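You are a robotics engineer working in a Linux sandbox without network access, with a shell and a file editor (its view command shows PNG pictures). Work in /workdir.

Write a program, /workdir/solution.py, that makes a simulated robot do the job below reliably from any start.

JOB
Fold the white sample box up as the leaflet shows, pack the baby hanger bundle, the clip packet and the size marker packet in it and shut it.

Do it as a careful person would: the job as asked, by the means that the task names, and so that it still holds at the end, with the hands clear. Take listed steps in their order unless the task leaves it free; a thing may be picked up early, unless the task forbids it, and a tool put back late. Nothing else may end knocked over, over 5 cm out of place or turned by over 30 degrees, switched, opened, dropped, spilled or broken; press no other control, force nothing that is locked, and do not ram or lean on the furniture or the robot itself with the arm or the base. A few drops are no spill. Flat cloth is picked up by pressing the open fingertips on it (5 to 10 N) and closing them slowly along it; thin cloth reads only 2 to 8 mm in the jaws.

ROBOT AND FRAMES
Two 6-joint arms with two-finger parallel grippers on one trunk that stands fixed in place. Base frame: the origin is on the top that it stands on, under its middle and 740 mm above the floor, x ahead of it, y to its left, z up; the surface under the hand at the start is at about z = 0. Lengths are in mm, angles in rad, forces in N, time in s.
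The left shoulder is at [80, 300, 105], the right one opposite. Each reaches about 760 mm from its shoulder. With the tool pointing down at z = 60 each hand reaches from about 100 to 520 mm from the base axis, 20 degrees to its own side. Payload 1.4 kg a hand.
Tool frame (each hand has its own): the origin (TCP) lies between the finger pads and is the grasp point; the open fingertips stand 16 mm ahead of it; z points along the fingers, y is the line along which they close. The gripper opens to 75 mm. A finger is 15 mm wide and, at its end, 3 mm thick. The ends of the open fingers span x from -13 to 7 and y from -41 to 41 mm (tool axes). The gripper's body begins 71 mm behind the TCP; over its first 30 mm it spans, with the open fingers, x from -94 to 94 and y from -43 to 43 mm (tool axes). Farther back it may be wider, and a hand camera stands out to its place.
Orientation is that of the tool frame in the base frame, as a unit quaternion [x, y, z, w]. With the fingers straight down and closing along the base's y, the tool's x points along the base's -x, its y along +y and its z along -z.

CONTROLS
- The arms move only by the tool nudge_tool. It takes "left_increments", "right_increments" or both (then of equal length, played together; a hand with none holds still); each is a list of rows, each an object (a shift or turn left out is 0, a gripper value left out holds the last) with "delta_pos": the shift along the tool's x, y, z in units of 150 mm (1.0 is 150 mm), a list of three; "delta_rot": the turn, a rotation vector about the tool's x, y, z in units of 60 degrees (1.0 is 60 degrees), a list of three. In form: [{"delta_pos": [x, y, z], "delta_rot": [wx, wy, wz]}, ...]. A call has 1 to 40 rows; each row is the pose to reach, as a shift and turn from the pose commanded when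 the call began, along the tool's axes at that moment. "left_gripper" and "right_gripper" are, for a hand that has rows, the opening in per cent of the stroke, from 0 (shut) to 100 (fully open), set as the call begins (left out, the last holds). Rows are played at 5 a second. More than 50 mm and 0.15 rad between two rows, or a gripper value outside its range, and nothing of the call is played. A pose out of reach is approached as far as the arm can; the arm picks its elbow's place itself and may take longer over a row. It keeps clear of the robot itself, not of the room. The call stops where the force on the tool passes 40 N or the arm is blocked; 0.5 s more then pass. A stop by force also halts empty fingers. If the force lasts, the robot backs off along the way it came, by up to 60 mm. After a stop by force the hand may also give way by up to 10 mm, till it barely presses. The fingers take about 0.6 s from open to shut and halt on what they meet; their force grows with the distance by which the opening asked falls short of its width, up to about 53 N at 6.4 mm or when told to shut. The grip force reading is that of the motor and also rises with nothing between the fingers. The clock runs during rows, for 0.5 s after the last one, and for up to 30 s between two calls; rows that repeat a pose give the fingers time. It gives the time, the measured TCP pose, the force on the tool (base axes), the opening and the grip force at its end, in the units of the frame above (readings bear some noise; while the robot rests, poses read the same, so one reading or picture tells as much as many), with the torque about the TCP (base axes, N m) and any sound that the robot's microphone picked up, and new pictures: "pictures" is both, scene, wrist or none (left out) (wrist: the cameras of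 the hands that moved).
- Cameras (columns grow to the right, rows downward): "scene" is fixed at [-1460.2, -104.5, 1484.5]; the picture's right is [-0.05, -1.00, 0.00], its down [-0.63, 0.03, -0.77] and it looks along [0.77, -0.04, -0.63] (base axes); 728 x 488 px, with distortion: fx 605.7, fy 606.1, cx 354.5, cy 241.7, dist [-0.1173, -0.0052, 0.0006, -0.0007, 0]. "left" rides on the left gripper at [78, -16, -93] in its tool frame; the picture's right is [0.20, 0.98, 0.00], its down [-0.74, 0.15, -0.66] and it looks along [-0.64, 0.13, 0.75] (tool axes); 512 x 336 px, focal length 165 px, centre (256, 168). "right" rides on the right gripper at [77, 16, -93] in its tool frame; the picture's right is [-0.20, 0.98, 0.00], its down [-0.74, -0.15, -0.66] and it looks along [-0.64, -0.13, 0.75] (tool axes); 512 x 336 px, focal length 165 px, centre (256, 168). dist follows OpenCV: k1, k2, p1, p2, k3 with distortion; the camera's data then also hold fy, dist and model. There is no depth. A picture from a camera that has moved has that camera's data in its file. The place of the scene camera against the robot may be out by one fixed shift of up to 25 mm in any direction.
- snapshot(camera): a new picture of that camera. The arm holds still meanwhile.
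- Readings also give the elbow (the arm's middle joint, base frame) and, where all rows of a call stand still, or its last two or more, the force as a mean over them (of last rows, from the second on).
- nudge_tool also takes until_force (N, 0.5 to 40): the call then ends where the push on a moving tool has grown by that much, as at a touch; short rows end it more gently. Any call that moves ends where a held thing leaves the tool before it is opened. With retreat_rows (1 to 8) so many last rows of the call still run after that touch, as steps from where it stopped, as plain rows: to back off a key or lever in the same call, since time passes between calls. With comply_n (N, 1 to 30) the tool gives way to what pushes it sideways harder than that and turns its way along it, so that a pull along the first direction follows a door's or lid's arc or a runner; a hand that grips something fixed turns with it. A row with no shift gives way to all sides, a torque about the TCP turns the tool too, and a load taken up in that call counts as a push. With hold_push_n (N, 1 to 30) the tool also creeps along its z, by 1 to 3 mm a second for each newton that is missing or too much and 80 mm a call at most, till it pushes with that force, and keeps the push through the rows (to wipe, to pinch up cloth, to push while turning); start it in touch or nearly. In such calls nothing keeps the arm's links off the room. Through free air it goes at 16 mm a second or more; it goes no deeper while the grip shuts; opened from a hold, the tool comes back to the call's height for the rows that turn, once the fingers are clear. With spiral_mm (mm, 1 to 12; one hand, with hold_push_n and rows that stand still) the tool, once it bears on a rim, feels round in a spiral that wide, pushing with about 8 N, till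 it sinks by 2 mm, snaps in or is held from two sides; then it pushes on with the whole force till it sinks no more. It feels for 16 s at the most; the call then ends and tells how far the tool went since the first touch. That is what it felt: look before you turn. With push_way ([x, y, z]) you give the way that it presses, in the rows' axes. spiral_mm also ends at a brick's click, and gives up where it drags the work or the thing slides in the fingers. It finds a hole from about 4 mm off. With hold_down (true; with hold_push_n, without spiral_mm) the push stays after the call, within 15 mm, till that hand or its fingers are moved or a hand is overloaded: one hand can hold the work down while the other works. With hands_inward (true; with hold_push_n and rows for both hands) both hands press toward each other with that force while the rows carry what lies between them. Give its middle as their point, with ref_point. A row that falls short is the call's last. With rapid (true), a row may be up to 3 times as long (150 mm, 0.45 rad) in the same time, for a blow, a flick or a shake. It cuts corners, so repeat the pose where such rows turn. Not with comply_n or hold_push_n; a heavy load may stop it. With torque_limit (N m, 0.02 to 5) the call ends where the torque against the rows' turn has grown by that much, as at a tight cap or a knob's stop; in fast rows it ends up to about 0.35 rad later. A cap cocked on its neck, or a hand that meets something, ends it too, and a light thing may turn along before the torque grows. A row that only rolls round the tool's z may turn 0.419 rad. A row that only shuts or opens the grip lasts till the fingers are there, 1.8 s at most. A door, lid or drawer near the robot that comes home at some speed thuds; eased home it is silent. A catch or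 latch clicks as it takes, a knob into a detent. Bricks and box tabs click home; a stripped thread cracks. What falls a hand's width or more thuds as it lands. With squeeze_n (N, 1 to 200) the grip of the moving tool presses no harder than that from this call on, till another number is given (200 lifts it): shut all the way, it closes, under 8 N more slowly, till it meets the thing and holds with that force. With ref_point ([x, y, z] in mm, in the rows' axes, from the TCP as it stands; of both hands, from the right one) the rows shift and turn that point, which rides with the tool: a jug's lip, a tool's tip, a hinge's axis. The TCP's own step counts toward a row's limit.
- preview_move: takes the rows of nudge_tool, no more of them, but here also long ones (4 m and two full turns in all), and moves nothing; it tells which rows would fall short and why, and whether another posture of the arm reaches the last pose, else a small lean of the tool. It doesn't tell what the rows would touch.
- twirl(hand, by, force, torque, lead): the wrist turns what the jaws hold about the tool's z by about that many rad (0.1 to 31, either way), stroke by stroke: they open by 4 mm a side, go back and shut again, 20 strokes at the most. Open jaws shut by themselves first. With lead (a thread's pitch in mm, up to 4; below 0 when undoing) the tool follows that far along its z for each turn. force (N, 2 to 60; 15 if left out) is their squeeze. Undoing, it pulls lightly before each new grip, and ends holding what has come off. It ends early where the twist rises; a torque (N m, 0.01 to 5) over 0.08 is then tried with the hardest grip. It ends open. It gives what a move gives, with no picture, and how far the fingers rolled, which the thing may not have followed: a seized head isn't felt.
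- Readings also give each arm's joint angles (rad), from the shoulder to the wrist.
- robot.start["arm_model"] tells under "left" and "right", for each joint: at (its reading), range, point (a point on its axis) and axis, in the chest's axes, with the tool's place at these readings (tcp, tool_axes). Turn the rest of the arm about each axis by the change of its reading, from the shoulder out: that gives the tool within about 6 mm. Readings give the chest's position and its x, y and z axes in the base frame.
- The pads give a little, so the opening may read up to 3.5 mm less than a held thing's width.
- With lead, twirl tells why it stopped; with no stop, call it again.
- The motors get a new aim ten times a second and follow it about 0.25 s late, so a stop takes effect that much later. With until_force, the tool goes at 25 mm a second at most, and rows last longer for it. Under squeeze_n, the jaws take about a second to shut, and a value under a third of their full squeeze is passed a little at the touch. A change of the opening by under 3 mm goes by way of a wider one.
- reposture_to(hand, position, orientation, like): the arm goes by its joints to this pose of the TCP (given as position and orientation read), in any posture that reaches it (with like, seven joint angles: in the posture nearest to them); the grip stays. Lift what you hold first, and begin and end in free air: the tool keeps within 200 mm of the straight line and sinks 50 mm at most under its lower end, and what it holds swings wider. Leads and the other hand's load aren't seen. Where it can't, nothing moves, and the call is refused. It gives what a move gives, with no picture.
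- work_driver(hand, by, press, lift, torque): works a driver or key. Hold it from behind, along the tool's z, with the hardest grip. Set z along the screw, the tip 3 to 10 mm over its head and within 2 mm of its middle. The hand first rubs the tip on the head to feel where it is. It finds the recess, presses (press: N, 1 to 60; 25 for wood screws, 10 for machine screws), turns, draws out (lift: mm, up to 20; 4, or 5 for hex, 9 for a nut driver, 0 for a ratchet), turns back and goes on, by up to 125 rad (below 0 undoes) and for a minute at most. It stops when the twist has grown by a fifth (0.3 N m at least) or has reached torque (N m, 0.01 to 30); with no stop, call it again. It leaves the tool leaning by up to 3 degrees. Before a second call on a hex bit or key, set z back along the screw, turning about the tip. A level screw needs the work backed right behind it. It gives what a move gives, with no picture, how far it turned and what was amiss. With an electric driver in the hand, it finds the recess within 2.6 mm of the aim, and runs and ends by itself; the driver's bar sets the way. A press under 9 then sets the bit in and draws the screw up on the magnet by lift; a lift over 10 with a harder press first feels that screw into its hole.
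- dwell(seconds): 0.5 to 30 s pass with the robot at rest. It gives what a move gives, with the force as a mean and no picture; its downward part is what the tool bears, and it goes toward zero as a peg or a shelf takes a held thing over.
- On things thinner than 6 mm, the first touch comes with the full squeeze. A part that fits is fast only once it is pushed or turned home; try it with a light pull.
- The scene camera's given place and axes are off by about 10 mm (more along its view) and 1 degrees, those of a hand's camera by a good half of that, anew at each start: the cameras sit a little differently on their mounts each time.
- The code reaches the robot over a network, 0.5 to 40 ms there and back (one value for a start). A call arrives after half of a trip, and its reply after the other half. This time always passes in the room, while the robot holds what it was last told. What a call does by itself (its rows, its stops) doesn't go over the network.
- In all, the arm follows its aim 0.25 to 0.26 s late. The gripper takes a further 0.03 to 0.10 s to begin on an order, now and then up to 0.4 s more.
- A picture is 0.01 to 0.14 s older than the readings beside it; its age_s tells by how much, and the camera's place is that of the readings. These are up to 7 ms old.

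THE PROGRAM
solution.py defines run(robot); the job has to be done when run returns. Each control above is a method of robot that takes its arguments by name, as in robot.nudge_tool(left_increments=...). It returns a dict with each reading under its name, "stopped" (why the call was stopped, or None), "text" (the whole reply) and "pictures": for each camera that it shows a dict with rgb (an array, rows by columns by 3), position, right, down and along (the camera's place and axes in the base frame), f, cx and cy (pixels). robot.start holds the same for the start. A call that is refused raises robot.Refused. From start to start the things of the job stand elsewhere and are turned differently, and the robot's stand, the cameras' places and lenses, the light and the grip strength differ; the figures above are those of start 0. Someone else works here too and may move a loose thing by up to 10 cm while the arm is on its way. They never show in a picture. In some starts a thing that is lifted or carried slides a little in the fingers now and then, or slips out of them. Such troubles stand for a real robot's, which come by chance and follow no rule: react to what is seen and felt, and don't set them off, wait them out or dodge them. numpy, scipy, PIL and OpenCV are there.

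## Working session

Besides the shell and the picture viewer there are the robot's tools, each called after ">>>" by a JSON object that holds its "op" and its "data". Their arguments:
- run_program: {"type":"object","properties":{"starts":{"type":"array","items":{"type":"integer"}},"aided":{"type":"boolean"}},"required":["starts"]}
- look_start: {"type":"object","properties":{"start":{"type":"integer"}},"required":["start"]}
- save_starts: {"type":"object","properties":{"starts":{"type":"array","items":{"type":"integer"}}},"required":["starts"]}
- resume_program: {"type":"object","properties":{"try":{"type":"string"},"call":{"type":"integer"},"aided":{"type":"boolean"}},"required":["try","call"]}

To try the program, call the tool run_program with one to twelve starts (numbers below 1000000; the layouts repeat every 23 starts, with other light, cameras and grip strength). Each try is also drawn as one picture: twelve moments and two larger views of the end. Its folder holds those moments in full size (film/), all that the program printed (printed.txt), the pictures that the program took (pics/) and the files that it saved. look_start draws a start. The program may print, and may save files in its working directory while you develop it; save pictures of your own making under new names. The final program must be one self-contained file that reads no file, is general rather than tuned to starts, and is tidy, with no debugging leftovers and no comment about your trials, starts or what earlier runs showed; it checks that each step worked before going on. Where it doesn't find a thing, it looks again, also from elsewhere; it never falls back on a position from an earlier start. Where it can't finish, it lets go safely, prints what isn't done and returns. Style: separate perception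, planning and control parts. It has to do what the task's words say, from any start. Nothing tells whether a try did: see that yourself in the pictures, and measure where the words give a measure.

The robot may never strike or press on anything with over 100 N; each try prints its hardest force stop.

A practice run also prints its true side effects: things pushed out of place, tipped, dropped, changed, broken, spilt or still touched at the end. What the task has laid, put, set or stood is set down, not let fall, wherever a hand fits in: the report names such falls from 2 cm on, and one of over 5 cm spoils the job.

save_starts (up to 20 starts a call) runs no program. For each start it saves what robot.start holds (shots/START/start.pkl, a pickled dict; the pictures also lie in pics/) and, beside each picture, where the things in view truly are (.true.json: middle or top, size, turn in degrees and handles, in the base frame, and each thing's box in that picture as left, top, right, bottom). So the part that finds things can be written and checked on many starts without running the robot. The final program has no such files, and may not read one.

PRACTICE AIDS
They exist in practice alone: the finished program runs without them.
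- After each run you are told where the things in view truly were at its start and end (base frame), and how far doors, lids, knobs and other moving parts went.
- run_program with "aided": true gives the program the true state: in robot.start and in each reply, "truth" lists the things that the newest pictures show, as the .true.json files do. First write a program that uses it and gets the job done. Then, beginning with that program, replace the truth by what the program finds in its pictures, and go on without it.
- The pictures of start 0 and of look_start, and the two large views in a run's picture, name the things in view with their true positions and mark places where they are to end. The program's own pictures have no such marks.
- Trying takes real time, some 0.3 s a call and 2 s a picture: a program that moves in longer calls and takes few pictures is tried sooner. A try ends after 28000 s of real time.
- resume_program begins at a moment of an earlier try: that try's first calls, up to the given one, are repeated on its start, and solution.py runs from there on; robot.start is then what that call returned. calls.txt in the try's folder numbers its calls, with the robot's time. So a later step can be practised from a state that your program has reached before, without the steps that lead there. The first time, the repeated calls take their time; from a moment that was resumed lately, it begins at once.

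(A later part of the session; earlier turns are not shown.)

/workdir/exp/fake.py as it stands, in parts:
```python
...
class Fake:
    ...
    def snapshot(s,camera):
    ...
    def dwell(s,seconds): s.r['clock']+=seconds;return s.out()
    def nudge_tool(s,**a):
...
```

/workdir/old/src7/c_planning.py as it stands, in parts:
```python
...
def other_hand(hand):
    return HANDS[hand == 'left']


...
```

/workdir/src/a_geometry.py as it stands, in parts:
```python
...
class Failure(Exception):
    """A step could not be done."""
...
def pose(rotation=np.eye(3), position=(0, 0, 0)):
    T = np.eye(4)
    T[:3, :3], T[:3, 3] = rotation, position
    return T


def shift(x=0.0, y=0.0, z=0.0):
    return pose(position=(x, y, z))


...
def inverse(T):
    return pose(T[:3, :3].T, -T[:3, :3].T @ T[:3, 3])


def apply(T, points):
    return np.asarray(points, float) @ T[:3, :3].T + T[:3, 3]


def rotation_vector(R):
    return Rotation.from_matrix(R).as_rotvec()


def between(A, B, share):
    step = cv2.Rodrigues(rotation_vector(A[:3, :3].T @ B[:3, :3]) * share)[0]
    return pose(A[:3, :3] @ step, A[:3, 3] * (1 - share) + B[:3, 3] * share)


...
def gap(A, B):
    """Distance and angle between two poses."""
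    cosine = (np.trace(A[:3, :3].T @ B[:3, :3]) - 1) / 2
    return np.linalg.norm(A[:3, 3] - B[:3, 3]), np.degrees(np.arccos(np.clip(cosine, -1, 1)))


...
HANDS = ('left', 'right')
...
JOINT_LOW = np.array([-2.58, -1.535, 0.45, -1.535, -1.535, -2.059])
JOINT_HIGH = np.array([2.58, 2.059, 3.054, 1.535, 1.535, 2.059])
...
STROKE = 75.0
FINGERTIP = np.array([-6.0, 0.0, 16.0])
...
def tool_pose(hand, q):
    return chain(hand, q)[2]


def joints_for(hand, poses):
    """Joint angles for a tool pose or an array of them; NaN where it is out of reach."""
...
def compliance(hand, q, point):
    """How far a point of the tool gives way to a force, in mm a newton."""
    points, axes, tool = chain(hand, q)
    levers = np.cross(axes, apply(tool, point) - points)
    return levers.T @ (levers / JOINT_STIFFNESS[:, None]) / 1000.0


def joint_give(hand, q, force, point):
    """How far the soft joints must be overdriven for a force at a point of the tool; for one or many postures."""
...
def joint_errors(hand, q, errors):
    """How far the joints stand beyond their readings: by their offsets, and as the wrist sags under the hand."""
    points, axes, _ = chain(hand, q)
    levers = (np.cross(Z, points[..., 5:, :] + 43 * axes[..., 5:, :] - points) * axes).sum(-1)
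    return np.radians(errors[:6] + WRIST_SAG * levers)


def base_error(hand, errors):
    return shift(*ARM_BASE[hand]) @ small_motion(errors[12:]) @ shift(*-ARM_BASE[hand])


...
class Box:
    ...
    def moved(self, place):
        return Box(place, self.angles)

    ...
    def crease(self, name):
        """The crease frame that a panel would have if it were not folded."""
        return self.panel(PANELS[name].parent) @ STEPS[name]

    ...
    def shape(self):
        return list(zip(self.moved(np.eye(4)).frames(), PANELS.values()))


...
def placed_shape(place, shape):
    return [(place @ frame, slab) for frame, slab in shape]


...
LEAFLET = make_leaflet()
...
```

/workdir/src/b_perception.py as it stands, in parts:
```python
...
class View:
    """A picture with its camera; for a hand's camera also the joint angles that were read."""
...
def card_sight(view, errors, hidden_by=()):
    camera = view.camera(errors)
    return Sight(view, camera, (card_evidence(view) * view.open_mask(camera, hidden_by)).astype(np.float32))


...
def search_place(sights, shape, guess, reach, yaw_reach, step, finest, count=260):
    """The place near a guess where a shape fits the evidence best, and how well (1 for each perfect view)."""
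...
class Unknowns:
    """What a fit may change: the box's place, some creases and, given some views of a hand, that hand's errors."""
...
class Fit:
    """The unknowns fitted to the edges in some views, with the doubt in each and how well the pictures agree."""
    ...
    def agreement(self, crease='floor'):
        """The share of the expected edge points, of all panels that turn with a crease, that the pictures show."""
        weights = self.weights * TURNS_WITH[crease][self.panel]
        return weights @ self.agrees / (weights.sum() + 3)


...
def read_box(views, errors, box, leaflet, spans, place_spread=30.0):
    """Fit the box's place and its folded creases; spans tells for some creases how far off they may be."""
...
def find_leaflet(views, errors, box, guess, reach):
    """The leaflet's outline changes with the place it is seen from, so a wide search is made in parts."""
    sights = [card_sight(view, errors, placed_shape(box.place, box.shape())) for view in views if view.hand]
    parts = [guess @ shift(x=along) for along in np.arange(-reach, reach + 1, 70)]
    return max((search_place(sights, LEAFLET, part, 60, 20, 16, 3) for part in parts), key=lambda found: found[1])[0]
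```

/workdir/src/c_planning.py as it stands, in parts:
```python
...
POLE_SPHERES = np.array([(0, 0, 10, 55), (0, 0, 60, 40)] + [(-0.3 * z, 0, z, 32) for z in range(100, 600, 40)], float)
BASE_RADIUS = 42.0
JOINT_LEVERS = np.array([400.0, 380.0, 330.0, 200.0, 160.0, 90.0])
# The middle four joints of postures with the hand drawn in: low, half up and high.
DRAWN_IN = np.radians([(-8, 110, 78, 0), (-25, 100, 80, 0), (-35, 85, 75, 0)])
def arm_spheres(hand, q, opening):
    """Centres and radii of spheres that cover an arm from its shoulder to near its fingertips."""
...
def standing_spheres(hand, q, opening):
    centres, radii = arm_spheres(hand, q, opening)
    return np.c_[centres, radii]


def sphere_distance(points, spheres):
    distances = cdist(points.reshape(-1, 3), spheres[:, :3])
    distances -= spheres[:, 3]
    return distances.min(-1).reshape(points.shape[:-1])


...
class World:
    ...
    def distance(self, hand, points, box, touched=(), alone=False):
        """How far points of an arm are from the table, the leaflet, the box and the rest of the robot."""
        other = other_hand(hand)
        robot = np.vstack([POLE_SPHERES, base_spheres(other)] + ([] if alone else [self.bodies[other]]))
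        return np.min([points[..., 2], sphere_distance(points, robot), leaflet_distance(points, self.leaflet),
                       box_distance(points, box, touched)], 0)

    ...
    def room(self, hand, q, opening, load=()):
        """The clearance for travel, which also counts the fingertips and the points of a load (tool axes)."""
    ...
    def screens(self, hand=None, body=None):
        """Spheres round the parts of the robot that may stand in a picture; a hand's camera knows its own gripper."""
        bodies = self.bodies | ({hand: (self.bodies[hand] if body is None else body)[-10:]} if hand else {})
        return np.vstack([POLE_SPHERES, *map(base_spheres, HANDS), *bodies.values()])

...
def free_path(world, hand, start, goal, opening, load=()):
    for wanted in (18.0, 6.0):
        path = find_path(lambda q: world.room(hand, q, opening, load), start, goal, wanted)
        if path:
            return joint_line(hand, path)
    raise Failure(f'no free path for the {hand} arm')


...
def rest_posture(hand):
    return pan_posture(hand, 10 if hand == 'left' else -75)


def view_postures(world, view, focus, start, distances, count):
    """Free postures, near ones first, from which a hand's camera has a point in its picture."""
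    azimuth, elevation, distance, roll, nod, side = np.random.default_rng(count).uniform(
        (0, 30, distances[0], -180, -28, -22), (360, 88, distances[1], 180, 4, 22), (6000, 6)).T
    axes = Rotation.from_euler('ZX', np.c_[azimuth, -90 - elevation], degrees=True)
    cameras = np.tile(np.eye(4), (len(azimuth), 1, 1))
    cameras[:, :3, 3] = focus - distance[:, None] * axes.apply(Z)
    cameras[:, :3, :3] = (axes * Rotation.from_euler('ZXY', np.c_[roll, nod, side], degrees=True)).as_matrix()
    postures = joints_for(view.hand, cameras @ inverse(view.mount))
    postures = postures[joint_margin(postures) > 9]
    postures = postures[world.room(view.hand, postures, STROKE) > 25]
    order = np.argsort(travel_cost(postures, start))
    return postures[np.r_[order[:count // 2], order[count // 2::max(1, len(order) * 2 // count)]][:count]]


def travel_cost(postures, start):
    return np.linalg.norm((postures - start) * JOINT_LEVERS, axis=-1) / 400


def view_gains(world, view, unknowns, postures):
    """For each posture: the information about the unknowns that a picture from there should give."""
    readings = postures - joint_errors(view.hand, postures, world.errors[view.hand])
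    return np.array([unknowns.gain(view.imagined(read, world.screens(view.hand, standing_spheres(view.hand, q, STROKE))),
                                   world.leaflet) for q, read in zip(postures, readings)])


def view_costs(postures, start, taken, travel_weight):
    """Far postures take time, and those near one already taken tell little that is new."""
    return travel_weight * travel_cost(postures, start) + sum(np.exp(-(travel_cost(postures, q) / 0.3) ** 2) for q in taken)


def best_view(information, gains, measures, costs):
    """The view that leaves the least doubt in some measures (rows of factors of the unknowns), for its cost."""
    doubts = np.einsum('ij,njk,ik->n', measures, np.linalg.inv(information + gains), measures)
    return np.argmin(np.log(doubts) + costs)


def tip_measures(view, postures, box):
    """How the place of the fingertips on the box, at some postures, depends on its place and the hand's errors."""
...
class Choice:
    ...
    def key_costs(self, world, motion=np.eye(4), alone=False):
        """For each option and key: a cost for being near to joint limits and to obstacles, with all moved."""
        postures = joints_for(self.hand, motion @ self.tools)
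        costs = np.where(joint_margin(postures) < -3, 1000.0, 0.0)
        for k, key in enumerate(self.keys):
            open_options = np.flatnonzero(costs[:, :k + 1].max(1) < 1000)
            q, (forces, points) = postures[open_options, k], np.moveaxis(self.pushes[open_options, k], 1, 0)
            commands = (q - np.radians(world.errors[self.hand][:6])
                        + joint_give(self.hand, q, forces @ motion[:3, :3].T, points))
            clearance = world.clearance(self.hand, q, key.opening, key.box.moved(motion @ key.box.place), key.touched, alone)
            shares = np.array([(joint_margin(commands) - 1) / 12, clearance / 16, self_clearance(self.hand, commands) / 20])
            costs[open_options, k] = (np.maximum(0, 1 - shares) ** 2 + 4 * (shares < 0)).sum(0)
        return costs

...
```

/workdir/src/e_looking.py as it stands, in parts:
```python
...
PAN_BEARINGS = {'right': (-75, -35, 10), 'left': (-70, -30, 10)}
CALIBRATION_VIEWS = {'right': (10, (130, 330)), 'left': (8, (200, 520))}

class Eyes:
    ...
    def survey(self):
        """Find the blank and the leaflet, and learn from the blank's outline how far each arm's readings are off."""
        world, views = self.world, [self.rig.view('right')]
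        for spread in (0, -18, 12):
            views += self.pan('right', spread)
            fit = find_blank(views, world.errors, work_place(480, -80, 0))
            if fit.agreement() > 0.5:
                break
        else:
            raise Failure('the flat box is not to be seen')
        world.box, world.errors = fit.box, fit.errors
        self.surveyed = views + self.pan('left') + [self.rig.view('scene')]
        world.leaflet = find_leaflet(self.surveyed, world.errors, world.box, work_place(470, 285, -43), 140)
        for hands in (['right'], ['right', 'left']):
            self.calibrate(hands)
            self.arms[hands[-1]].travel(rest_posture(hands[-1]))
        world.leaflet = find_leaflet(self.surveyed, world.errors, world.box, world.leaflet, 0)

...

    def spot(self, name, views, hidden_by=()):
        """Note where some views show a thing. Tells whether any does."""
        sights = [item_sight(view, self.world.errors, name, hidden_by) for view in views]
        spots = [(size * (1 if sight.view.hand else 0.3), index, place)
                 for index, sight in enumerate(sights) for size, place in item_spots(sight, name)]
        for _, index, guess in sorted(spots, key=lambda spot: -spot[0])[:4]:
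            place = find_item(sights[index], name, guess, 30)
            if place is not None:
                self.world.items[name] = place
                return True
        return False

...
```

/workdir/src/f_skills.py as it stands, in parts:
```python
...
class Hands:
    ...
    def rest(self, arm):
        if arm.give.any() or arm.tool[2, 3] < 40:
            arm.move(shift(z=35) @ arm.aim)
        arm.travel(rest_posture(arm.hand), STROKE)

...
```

```bash
cd /workdir; sed -n 50,135p runs/057_start8/full.txt | cut -c1-170; sed -n 728,760p runs/057_start8/full.txt | cut -c1-170
```

```text
68  > rest left
69   l:travel:1605 tip[366 633 125] e[1 -1 1]1d F[-4 1 -2] g75.0 
69 == 2 fold the sides up t203
69    choice 0.3 Style(along=-28, lean=0, flip=1)
69    choice 0.3 Style(along=28, lean=0, flip=0)
69  > stroke left side 60
69    choice 0.3 Style(along=-28, lean=0, flip=1)
70   r:travel:1605 tip[-147 -20 24] e[-2 -1 1]0d F[2 -4 0] g69.9 
71    read [71] agree 0.74/76 doubt x0.4 y2.0 w0.3 err(-2.9 5.5 -0.1)  cpu0.1
72   r:stroke:1830 tip[-147 -16 3] e[-2 3 1]1d F[0 0 6] g69.8 
73   r:stroke:1834 tip[-149 -15 0] e[-4 4 -1]2d F[3 -2 24] g69.4 
74   r:stroke:1841 tip[-142 -19 2] e[0 0 0]0d F[0 -2 4] g58.4 (472 -89 27)
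74 trying again, as a move was stopped: stopped in row 5 (right hand): the force on the tool passed its limit at 40 N (the readings are from after the stop); the commande
74  > back_off left
74  > back_off right
75   r:back_off:1797 tip[-146 -16 3] e[-1 0 1]0d F[-1 0 1] g74.6 (473 -87 28)
76   r:back_off:1799 tip[-146 -19 70] e[0 -2 -2]1d F[1 -1 -2] g74.6 
77    read [77] agree 0.79/91 doubt x1.3 y1.7 w0.4 ls6.1 err(-3.4 10.5 0.4)  cpu0.7
78   r:travel:1605 tip[-22 -119 81] e[-1 2 -3]1d F[-1 4 -1] g74.6 
79    read [77, 79] agree 0.68/172 doubt x0.6 y0.5 w0.2 ls1.5 err(-3.8 8.4 0.4)  cpu1.6
79 BAD look err(-3.8 8.4 0.4) 
79  > stroke left side 60
79    choice 0.3 Style(along=-28, lean=0, flip=1)
80   r:travel:1605 tip[-145 -25 21] e[-1 3 -3]1d F[1 -4 1] g70.4 
81    read [81] agree 0.71/70 doubt x1.5 y2.1 w0.5 err(-3.7 9.6 0.4)  cpu0.1
81 trying again, as the box is not where it was
81  > back_off left
81  > back_off right
82   r:back_off:1797 tip[-145 -25 21] e[-2 3 -3]1d F[1 -3 1] g74.7 
83   r:back_off:1799 tip[-146 -30 91] e[0 -2 -2]1d F[1 -1 -3] g74.7 
84    read [84] agree 0.76/94 doubt x1.4 y1.8 w0.5 ls6.8 err(-3.9 10.5 0.4)  cpu0.7
85   r:travel:1605 tip[-23 -119 82] e[-1 2 -3]1d F[-2 6 -2] g74.7 
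86    read [84, 86] agree 0.75/174 doubt x0.6 y0.5 w0.2 ls2.0 err(-4.1 8.4 0.4) ls0-3 llw0-5 cpu1.6
87   r:travel:1605 tip[-87 27 70] e[0 2 -4]1d F[-2 -4 -2] g74.7 
88    read [84, 86, 88] agree 0.58/393 doubt x0.5 y0.4 w0.2 ls2.7 err(-3.6 3.1 0.2) lfe0-4 rbe0+3 cpu6.9
89   r:travel:1605 tip[-56 -23 44] e[0 2 -3]0d F[-4 4 -1] g74.7 
90    read [84, 86, 88, 90] agree 0.52/488 doubt x0.4 y0.4 w0.1 ls2.2 err(-3.1 8.4 0.2) ls0+5 llw0-5 cpu8.3
91   r:travel:1605 tip[-26 14 75] e[-2 2 -5]1d F[4 0 1] g74.7 
92    read [84, 86, 88, 90, 92] agree 0.56/594 doubt x0.4 y0.4 w0.1 ls1.3 err(-3.4 8.5 0.2) ls0+4 llw0-5 cpu10.9
92 BAD look err(-3.4 8.5 0.2) ls0+4 llw0-5
92  > stroke left side 60
92    choice 0.3 Style(along=-28, lean=0, flip=1)
93   r:travel:1605 tip[-145 -27 20] e[-1 1 -3]1d F[0 0 2] g70.8 
94    read [94] agree 0.66/74 doubt x1.2 y2.1 w0.4 err(-1.6 6.1 -0.2)  cpu0.1
95   r:stroke:1830 tip[-145 -23 2] e[-1 5 1]1d F[1 -1 8] g70.8 
96   r:stroke:1834 tip[-147 -21 0] e[-3 6 -1]2d F[4 -1 27] g70.4 
97   r:stroke:1841 tip[-141 -22 -1] e[-4 6 -2]2d F[-3 0 27] g61.4 (472 -89 28)
98   r:stroke:1844 tip[-138 -23 13] e[-3 5 0]2d F[-4 2 21] g59.5  ls=25
99   r:stroke:1847 tip[-130 -22 18] e[2 5 -4]2d F[-2 2 19] g46.0 (473 -88 28) ls=12
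100   r:stroke:1847 tip[-117 -21 12] e[5 6 -12]2d F[-3 4 17] g16.2 
102   !! right hand out of reach, approached as far as the arm can: row 1 (row 1: joint 4 at its end (1 is at the shoulder); short by 4.0 mm and 0.017 rad)
102   r:stroke:1854 tip[-120 -21 23] e[-7 6 6]2d F[-3 2 0] g24.0 
103   r:stroke:1855 tip[-126 -26 90] e[-11 1 10]4d F[1 -1 -2] g24.0 
104    read [104] agree 0.75/65 doubt x1.0 y1.8 w0.4 ls11.6 err(2.0 -2.3 2.7) ls12+3 cpu0.6
105   r:travel:1605 tip[23 -61 69] e[4 3 5]2d F[-2 4 -1] g24.0 
106    read [104, 106] agree 0.70/200 doubt x0.3 y0.5 w0.1 ls2.5 err(-0.4 7.9 0.2) llw0-4 cpu1.4
107   r:travel:1605 tip[-51 -2 52] e[3 4 2]1d F[-1 -1 2] g24.0 
108    read [104, 106, 108] agree 0.46/318 doubt x0.3 y0.4 w0.1 ls3.2 err(-0.8 7.9 0.0) ls12+19 llw0-4 lfe0-5 cpu5.8
109   r:travel:1605 tip[-52 -40 82] e[3 2 4]2d F[3 -1 2] g24.0 
110    read [104, 106, 108, 110] agree 0.43/448 doubt x0.3 y0.4 w0.1 ls2.6 err(-0.8 7.8 0.0) ls12+19 llw0-4 lfe0-6 cpu8.1
111   r:travel:1605 tip[52 88 77] e[1 4 6]2d F[-4 0 -2] g24.0 
112    read [104, 106, 108, 110, 112] agree 0.50/561 doubt x0.2 y0.4 w0.1 ls0.6 err(-2.3 7.5 0.5) llw0-6 lfe0-3 cpu8.5
112 BAD look err(-2.3 7.5 0.5) llw0-6 lfe0-3
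112  > stroke left side 60
112    choice 0.3 Style(along=-28, lean=0, flip=1)
113   r:travel:1605 tip[-142 -26 38] e[4 2 1]1d F[1 -3 1] g74.4 
114    read [114] agree 0.55/79 doubt x0.7 y1.9 w0.4 err(-2.5 7.0 0.4)  cpu0.8
115   r:stroke:1830 tip[-141 -24 4] e[4 4 1]2d F[0 0 2] g74.4 
116   r:stroke:1834 tip[-143 -26 1] e[3 2 -2]1d F[-1 1 22] g74.3 
117   r:stroke:1841 tip[-136 -26 2] e[1 2 -1]1d F[-5 0 23] g65.9 (472 -89 28)
118   r:stroke:1844 tip[-138 -27 13] e[1 2 0]1d F[-3 0 15] g56.1 (473 -85 28) ls=32 lbe=-2
119   r:stroke:1847 tip[-134 -26 20] e[2 2 -1]2d F[-7 0 19] g53.3 (474 -84 28) ls=51 lbe=-5
120   r:stroke:1847 tip[-126 -26 27] e[4 0 1]2d F[-6 2 21] g52.5 (475 -82 29) ls=71 lbe=-0
122   r:stroke:1854 tip[-134 -27 44] e[2 -2 5]2d F[2 -1 -3] g74.9 (476 -81 29) ls=39 lbe=1
123   r:stroke:1855 tip[-149 -24 80] e[1 0 0]0d F[1 1 -2] g74.9 
124    read [124] agree 0.59/74 doubt x2.1 y2.4 w0.7 ls8.1 err(6.2 -2.0 2.9) ls38-8 lfe0-9 cpu1.6
125   r:travel:1605 tip[-40 -84 104] e[3 3 5]2d F[-2 5 -2] g74.9 
126    read [124, 126] agree 0.70/161 doubt x0.5 y0.9 w0.2 ls1.3 err(0.2 8.5 1.0)  cpu1.1
127   r:travel:1605 tip[-43 14 58] e[2 5 2]2d F[2 -3 0] g74.9 
128    read [124, 126, 128] agree 0.56/249 doubt x0.5 y0.5 w0.2 ls1.3 err(0.3 2.6 0.8) llw0-8 cpu4.0
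129   r:travel:1605 tip[-45 -23 118] e[2 1 1]1d F[1 5 -2] g74.9 
130    read [124, 126, 128, 130] agree 0.61/417 doubt x0.4 y0.6 w0.1 ls1.2 err(1.8 6.8 1.1) llw0-8 rbe0+3 cpu3.0
130 BAD look err(1.8 6.8 1.1) llw0-8 rbe0+3
130  > stroke left side 55
130    choice 0.3 Style(along=-28, lean=0, flip=1)
131   r:travel:1605 tip[-137 -27 61] e[4 1 0]2d F[0 -4 1] g66.6 
629   r:roll_inner_wall:1954 tip[1 -79 62] e[1 6 30]2d F[-8 0 28] g16.4  iw=98 lfe=90 rfe=90
630   r:roll_inner_wall:1954 tip[2 -78 59] e[1 10 31]3d F[-9 3 28] g7.9  iw=101
631   r:roll_inner_wall:1958 tip[2 -88 66] e[1 1 38]4d F[-4 0 16] g24.2  fw=90 ls=80
632   r:roll_inner_wall:1959 tip[1 -88 67] e[-3 -12 39]6d F[-7 1 16] g24.1 (550 -42 51) iw=99
633   r:roll_inner_wall:1960 tip[3 -113 61] e[1 -30 35]9d F[-3 1 7] g0.0 (551 -41 51) fw=53 wt=6 bw=-1 lfe=84 rfe=81
634   r:roll_inner_wall:1961 tip[3 -117 57] e[1 -33 37]10d F[-4 -5 14] g0.0  fw=48 iw=104 rfe=79
635   r:roll_inner_wall:1963 tip[3 -115 51] e[1 -31 32]10d F[-5 -4 26] g0.0  rs=81
636   r:roll_inner_wall:1963 tip[3 -114 47] e[1 -31 27]9d F[-4 -3 31] g0.0  fw=47 iw=105
637   r:roll_inner_wall:1963 tip[3 -120 58] e[0 0 0]0d F[0 0 6] g0.0 
637 trying again, as a move was stopped: stopped in row 4 (right hand): the arm was blocked (hand on something outside); the commanded pose is now the measured one
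637  > back_off right
638   r:back_off:1797 tip[2 -129 63] e[-1 -8 5]2d F[-1 -1 5] g22.0  fw=50 lfe=87 rfe=83
639   r:back_off:1799 tip[-17 -110 104] e[1 0 -17]2d F[0 -1 -3] g22.0  fw=57 wt=2 iw=63 lfe=84
640    read [640] agree 0.66/139 doubt x1.2 y3.1 w0.4 fw3.8 err(1.4 16.2 0.4) fw57-9 iw63-4 rfe82+4 rbe-15-3 cpu0.7
641   r:travel:1605 tip[-21 14 134] e[1 2 -11]3d F[0 -3 1] g22.0 (550 -42 51) fw=51 iw=57
642    read [640, 642] agree 0.75/259 doubt x0.6 y0.9 w0.2 fw1.5 err(3.1 4.3 0.8) fw51+9 wt2+3 iw57+3 rfe82-5 cpu1.5
643   r:travel:1605 tip[2 54 47] e[-1 5 -6]3d F[-3 4 -1] g22.0  rfe=80
644    read [640, 642, 644] agree 0.61/351 doubt x0.8 y1.1 w0.2 fw1.7 err(1.9 7.1 1.0) fw51+6 wt2-4 iw57-5 llw0-5 cpu2.0
645   r:travel:1605 tip[-50 -3 93] e[1 3 -10]3d F[2 -4 2] g22.0 
646    read [640, 642, 644, 646] agree 0.57/443 doubt x0.6 y0.7 w0.2 fw1.3 err(1.7 7.4 1.0) fw51+6 llw0-5 cpu6.6
647   r:travel:1605 tip[27 65 61] e[-1 4 -5]2d F[-4 4 -1] g22.0  bw=-0
648    read [640, 642, 644, 646, 648] agree 0.58/559 doubt x0.6 y0.6 w0.2 fw1.3 err(2.0 7.5 1.0) fw51+6 llw0-5 cpu8.9
648 BAD look err(2.0 7.5 1.0) fw51+6 llw0-5
648  > pin
649   !! left hand out of reach, approached as far as the arm can: row 2 (row 2: the arm would meet the other arm; short by 13.0 mm and 0.0 rad)
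649   l:pin:1811 tip[53 251 20] e[1 1 -18]1d F[1 2 -3] g0.2 
649 trying again, as a move fell short
649  > back_off right
650   r:back_off:1797 tip[28 64 61] e[0 4 -5]2d F[-3 3 -1] g44.1 
651   !! right hand out of reach, approached as far as the arm can: row 1 (row 1: the arm would meet the other arm; short by 6.0 mm and 0.0 rad)
651   r:back_off:1799 tip[29 64 64] e[-6 6 -31]2d F[-4 5 -1] g44.1 
651 FAIL step 6 Failure('a move fell short') [('lock_front', 2194), ('fold', 2112), ('until', 2104), ('back_off', 1799), ('move', 1592), ('play', 1589), ('send', 1517)]
651 Traceback (most recent call last):
```

```bash
cd /workdir; cat > src/d_control.py <<'EOF'


# ======================================================================================
# Control
# ======================================================================================

FRICTION_BAND = np.radians([0.35, 0.9, 0.95, 0.85, 0.75, 0.75])
MOST_TRIM = np.radians(1.5)
ROW_SHIFT, ROW_TURN, ROW_GIVE, ROWS_A_SECOND, ROWS_A_CALL = 45.0, 8.0, 20.0, 5, 40
FULL_SQUEEZE = 200


class Slipped(Failure):
    """The robot ended a move because something slid out from between the fingers."""


class Rig:
    """The link to the robot: it sends rows, and keeps the readings of both arms."""

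    def __init__(self, robot, world):
        self.robot, self.world, self.clicks = robot, world, 0
        self.arms = {hand: Arm(self, hand) for hand in HANDS}
        self.wait(0.5)
        self.restart()

    def take(self, reply):
        for hand, arm in self.arms.items():
            arm.update(reply)
            self.world.bodies[hand] = standing_spheres(hand, arm.joints, arm.opening)
        self.clicks += sum(line.count('click') for line in reply['text'].splitlines() if 'heard' in line)
        return reply

    def restart(self):
        for arm in self.arms.values():
            arm.restart()

    def wait(self, seconds):
        self.take(self.robot.dwell(seconds=seconds))

    def view(self, camera):
        picture = self.robot.snapshot(camera=camera)['pictures'][camera]
        if camera not in HANDS:
            return View(picture, self.world.screens())
        arm = self.arms[camera]
        return View(picture, self.world.screens(camera), camera, arm.read, arm.opening)

    def nudge(self, rows, **options):
        """Play commanded poses, a list for each hand that moves."""
        for hand, poses in rows.items():
            steps = inverse(self.arms[hand].command) @ np.array(poses)
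            turns = np.degrees(rotation_vector(steps[:, :3, :3])) / 60
            options[f'{hand}_increments'] = [{'delta_pos': (step[:3, 3] / 150).tolist(), 'delta_rot': turned.tolist()}
                                             for step, turned in zip(steps, turns)]
        try:
            reply = self.take(self.robot.nudge_tool(**options))
        except self.robot.Refused as refusal:
            raise Failure(f'a move was refused: {refusal}')
        for hand, poses in rows.items():
            self.arms[hand].command = poses[-1]
        if reply['stopped']:
            self.restart()
        return reply

    def send(self, rows, **options):
        """Play any number of rows. A stop, or a row that falls short by much, is a Failure."""
        count = max(map(len, rows.values()))
        rows = {hand: poses + poses[-1:] * (count - len(poses)) for hand, poses in rows.items()}
        for first in range(0, count, ROWS_A_CALL):
            reply = self.nudge({hand: poses[first:first + ROWS_A_CALL] for hand, poses in rows.items()}, **options)
            if reply['stopped']:
                raise (Slipped if 'left the tool' in reply['stopped'] else Failure)(f'a move was {reply["stopped"]}')
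            for distance, angle in re.findall(r'short by ([\d.]+) mm and ([\d.]+) rad', reply['text']):
                if float(distance) > 3 or float(angle) > 0.07:
                    self.recover_commands(rows)
                    raise Failure('a move fell short')

    def recover_commands(self, hands):
        """After a row that fell short the commanded pose is unknown; any stop makes it the measured one."""
        for way in (-1, 1, -1, 1):
            if self.nudge({hand: [self.arms[hand].command @ shift(z=12 * way)] for hand in hands}, until_force=0.5)['stopped']:
                break
        self.restart()


class Arm:
    """One arm, commanded in true poses: the errors of its readings, its friction and its give are made up for."""

    def __init__(self, rig, hand):
        self.rig, self.hand, self.trim = rig, hand, np.zeros(6)
        self.read = self.opening = self.force = self.moment = None
        self.goal = self.lead = self.give = self.command = None

    def update(self, reply):
        hand = self.hand
        rotation = Rotation.from_quat(reply[f'{hand}_orientation']).as_matrix()
        self.read = joints_for(hand, pose(rotation, reply[f'{hand}_position']))
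        self.opening = reply[f'{hand}_grip_width']
        self.force, self.moment = np.array(reply[f'{hand}_ft_force']), np.array(reply[f'{hand}_moment'])

    def restart(self):
        """Take it that the arm is commanded to where it stands."""
        self.goal, self.lead, self.give = self.joints, np.zeros(6), np.zeros(6)
        self.command = tool_pose(self.hand, self.read)

    @property
    def errors(self):
        return self.rig.world.errors[self.hand]

    @property
    def joints(self):
        return self.read + joint_errors(self.hand, self.read, self.errors)

    @property
    def tool(self):
        return base_error(self.hand, self.errors) @ tool_pose(self.hand, self.joints)

    @property
    def aim(self):
        return base_error(self.hand, self.errors) @ tool_pose(self.hand, self.goal)

    @property
    def pushing(self):
        return self.give.any()

    def postures(self, poses):
        postures = joints_for(self.hand, inverse(base_error(self.hand, self.errors)) @ np.asarray(poses))
        if np.isnan(postures).any():
            raise Failure(f'the {self.hand} hand cannot reach where it is needed')
        return postures

    def line(self, poses, speed=120.0, spin=35.0):
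        """Joint angles, one set a row, along straight lines through the poses."""
        rows, last = [], self.aim
        for target in np.reshape(poses, (-1, 4, 4)):
            distance, angle = gap(last, target)
            count = max(1, int(np.ceil(ROWS_A_SECOND * max(distance / speed, angle / spin) - 1e-6)))
            rows += [between(last, target, (k + 1) / count) for k in range(count)]
            last = target
        return self.postures(rows)

    def commands(self, path, push=None):
        """Commanded poses for a joint path. Push, a force and the point of the tool that exerts it, changes by steps."""
        rows, path = [], list(path)
        while path:
            q = path.pop(0)
            wanted = np.zeros(6) if push is None else joint_give(self.hand, q, *push)
            change = gap(*tool_pose(self.hand, q + np.array([self.give, wanted])))[0]
            self.give = wanted if change <= ROW_GIVE else self.give + (wanted - self.give) * ROW_GIVE / change
            if change > ROW_GIVE and not path:
                path = [q]
            self.goal, self.lead = q, np.clip(self.lead + 3 * (q - self.goal), -FRICTION_BAND, FRICTION_BAND)
            reading = q - joint_errors(self.hand, q, self.errors) + self.trim + self.lead + self.give
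            target = tool_pose(self.hand, np.clip(reading, JOINT_LOW + 0.015, JOINT_HIGH - 0.015))
            last = rows[-1] if rows else self.command
            distance, angle = gap(last, target)
            count = int(max(distance / ROW_SHIFT, angle / ROW_TURN)) + 1
            rows += [between(last, target, (i + 1) / count) for i in range(count)]
        return rows

    def play(self, path, opening=None, squeeze=FULL_SQUEEZE, push=None, hold=0):
        """Run along a joint path and stand for hold more rows; the jaws move as it begins."""
        rows, options = self.commands(path, push), {}
        if opening is not None:
            options = {f'{self.hand}_gripper': float(np.clip(100 * opening / STROKE, 0, 100)), 'squeeze_n': squeeze}
        self.rig.send({self.hand: rows + rows[-1:] * hold}, **options)

    def move(self, poses, speed=120.0, spin=35.0, **options):
        self.play(self.line(poses, speed, spin), **options)

    def stay(self, **options):
        self.play([self.goal], **options)

    def travel(self, goal, opening=None, load=()):
        """Go through free air to a pose or a posture, and note for the next moves how far off the arm comes to rest."""
        goal = self.postures(goal) if goal.ndim == 2 else goal
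        widest = max(self.opening, opening or 0)
        self.play(free_path(self.rig.world, self.hand, self.goal, goal, widest, load), opening, hold=1)
        self.trim = np.clip(self.trim + 0.7 * (self.goal - self.joints), -MOST_TRIM, MOST_TRIM)

    def lacking(self, target, point, ways):
        """The added force, along some ways, that should bring a point of the tool to where a pose has it."""
        ways, miss = np.array(ways), apply(target, point) - apply(self.tool, point)
        return ways.T @ np.linalg.solve(ways @ compliance(self.hand, self.joints, point) @ ways.T, ways @ miss)

    def follow(self, target, force, limit, point=FINGERTIP, ways=(X, Y, Z), **options):
        """Move to a pose against a load. Gives the force that would have made the point of the tool arrive."""
        self.move(target, push=(force, point), **options)
        force = force + self.lacking(target, point, ways)
        return force * min(1.0, limit / max(np.linalg.norm(force), 1e-6))
EOF
python3 - <<'EOF'
import re
p='/workdir/src/c_planning.py';s=open(p).read()
s=s.replace("""            commands = (q - np.radians(world.errors[self.hand][:6])
                        + joint_give(self.hand, q, forces @ motion[:3, :3].T, points))""","""            commands = (q - joint_errors(self.hand, q, world.errors[self.hand])
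                        + joint_give(self.hand, q, forces @ motion[:3, :3].T, points))""")
s=s.replace("""        postures = joints_for(self.hand, motion @ self.tools)
""","""        postures = joints_for(self.hand, inverse(base_error(self.hand, world.errors[self.hand])) @ motion @ self.tools)
""")
s=s.replace("""([] if alone else [self.bodies[other]]))""","""([] if alone else [self.bodies[other] + ARM_MARGIN]))""")
s=s.replace("""BASE_RADIUS = 42.0
""","""BASE_RADIUS = 42.0
ARM_MARGIN = np.array([0, 0, 0, 20.0])
""")
s=s.replace("""    postures = postures[world.room(view.hand, postures, STROKE) > 25]
""","""    postures = postures[world.room(view.hand, postures, STROKE) > 25]
    centres, radii = arm_spheres(view.hand, postures, STROKE)
    postures = postures[(sphere_distance(centres, world.bodies[other_hand(view.hand)]) - radii).min(-1) > 70]
""")
open(p,'w').write(s)

p='/workdir/src/e_looking.py';s=open(p).read()
a=s.index("        for hands in (['right'], ['right', 'left']):");b=s.index("    def spot(self")
s=s[:a]+'''        for hand in ('right', 'left'):
            self.calibrate(hand)
            self.arms[hand].travel(rest_posture(hand))
        world.leaflet = find_leaflet(self.surveyed, world.errors, world.box, world.leaflet, 0)

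    def calibrate(self, hand):
        """Look at the flat box from the postures that tell most about a hand's errors; the right hand places the box."""
        world, arm, (count, distances) = self.world, self.arms[hand], CALIBRATION_VIEWS[hand]
        views = [view for view in self.surveyed if view.hand == hand]

        def unknowns():
            return Unknowns(world.box, world.errors, (), 30.0 if hand == 'right' else 0.3, views)

        def fitted(reaches):
            fit = Fit(unknowns(), views, world.leaflet, reaches)
            world.box, world.errors = fit.box, fit.errors
            return fit

        postures = view_postures(world, views[0], apply(world.box.place, (0, 60, 0)), arm.joints, distances, 90)
        gains = view_gains(world, views[0], unknowns(), postures)
        measures, taken = tip_measures(views[0], postures, world.box), []
        for _ in range(2):
            information, chosen = fitted((18, 10, 4)).information, []
            for _ in range(count // 2):
                chosen.append(best_view(information, gains, measures, view_costs(postures, arm.joints, taken, 0.03)))
                information = information + gains[chosen[-1]]
                taken.append(postures[chosen[-1]])
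            while chosen:
                arm.travel(postures[chosen.pop(travel_cost(postures[chosen], arm.joints).argmin())], STROKE)
                views.append(self.rig.view(hand))
                self.surveyed.append(views[-1])
        if fitted((12, 6, 3, 2, 2)).agreement() < 0.5:
            raise Failure(f'the pictures of the {hand} hand do not agree on where the box is')

    def read(self, views, spans):
        """Fit the box to some views; where they do not show it as expected, search round that place."""
        world = self.world
        fit = read_box(views, world.errors, world.box, world.leaflet, spans)
        if fit.agreement() < 0.5:
            sights = [card_sight(view, world.errors, placed_shape(world.leaflet, LEAFLET)) for view in views]
            place = search_place(sights, world.box.shape(), world.box.place, 130, 35, 14, 3)[0]
            other = read_box(views, world.errors, world.box.moved(place), world.leaflet, spans)
            return max(fit, other, key=Fit.agreement)
        return fit

    def look(self, spans=None, hand='right'):
        """Measure the box's place and the creases in spans, from as many places as that takes."""
        world, arm, spans = self.world, self.arms[hand], spans or {}
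        wanted = {'x': 1.0, 'y': 1.0, 'yaw': 0.4} | dict.fromkeys(spans, 2.5)
        views, taken = [self.rig.view(hand)], [arm.joints]
        for more in range(3, -1, -1):
            fit = self.read(views, spans)
            sure = all(fit.doubt[name] < most for name, most in wanted.items())
            if not more or (sure and fit.agreement() > 0.55 and (len(views) > 1 or not spans)):
                break
            box = fit.box if fit.agreement() > 0.4 else world.box
            unknowns = Unknowns(box, world.errors, fit.creases)
            focus = np.mean([box.crease(name)[:3, 3] for name in spans] + [box.place[:3, 3]], 0)
            postures = view_postures(world, views[0], focus, arm.joints, (140, 300), 24 + more)
            measures = np.diag([1 / wanted.get(name, 1e3) for name in unknowns.names])
            gains = view_gains(world, views[0], unknowns, postures)
            taken.append(postures[best_view(fit.information, gains, measures, view_costs(postures, arm.joints, taken, 0.5))])
            arm.travel(taken[-1])
            views.append(self.rig.view(hand))
        if fit.agreement() < 0.4:
            raise Failure('the box is not to be seen')
        world.box = fit.box

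    def glance(self, hand):
        """Make sure, just before touching the box, that it still lies where it was seen."""
        world = self.world
        fit = read_box([self.rig.view(hand)], world.errors, world.box, world.leaflet, {}, 6.0)
        distance, angle = gap(fit.box.place, world.box.place)
        if fit.weights.sum() > 40 and (fit.agreement() < 0.35 or distance > 7 or angle > 3):
            raise Failure('the box is not where it was')

'''+s[b:]
s=s.replace("CALIBRATION_VIEWS = {'right': (10, (130, 330)), 'left': (8, (200, 520))}","CALIBRATION_VIEWS = {'right': (10, (130, 330)), 'left': (6, (200, 520))}")
open(p,'w').write(s)
EOF
```

```text
(no output)
```

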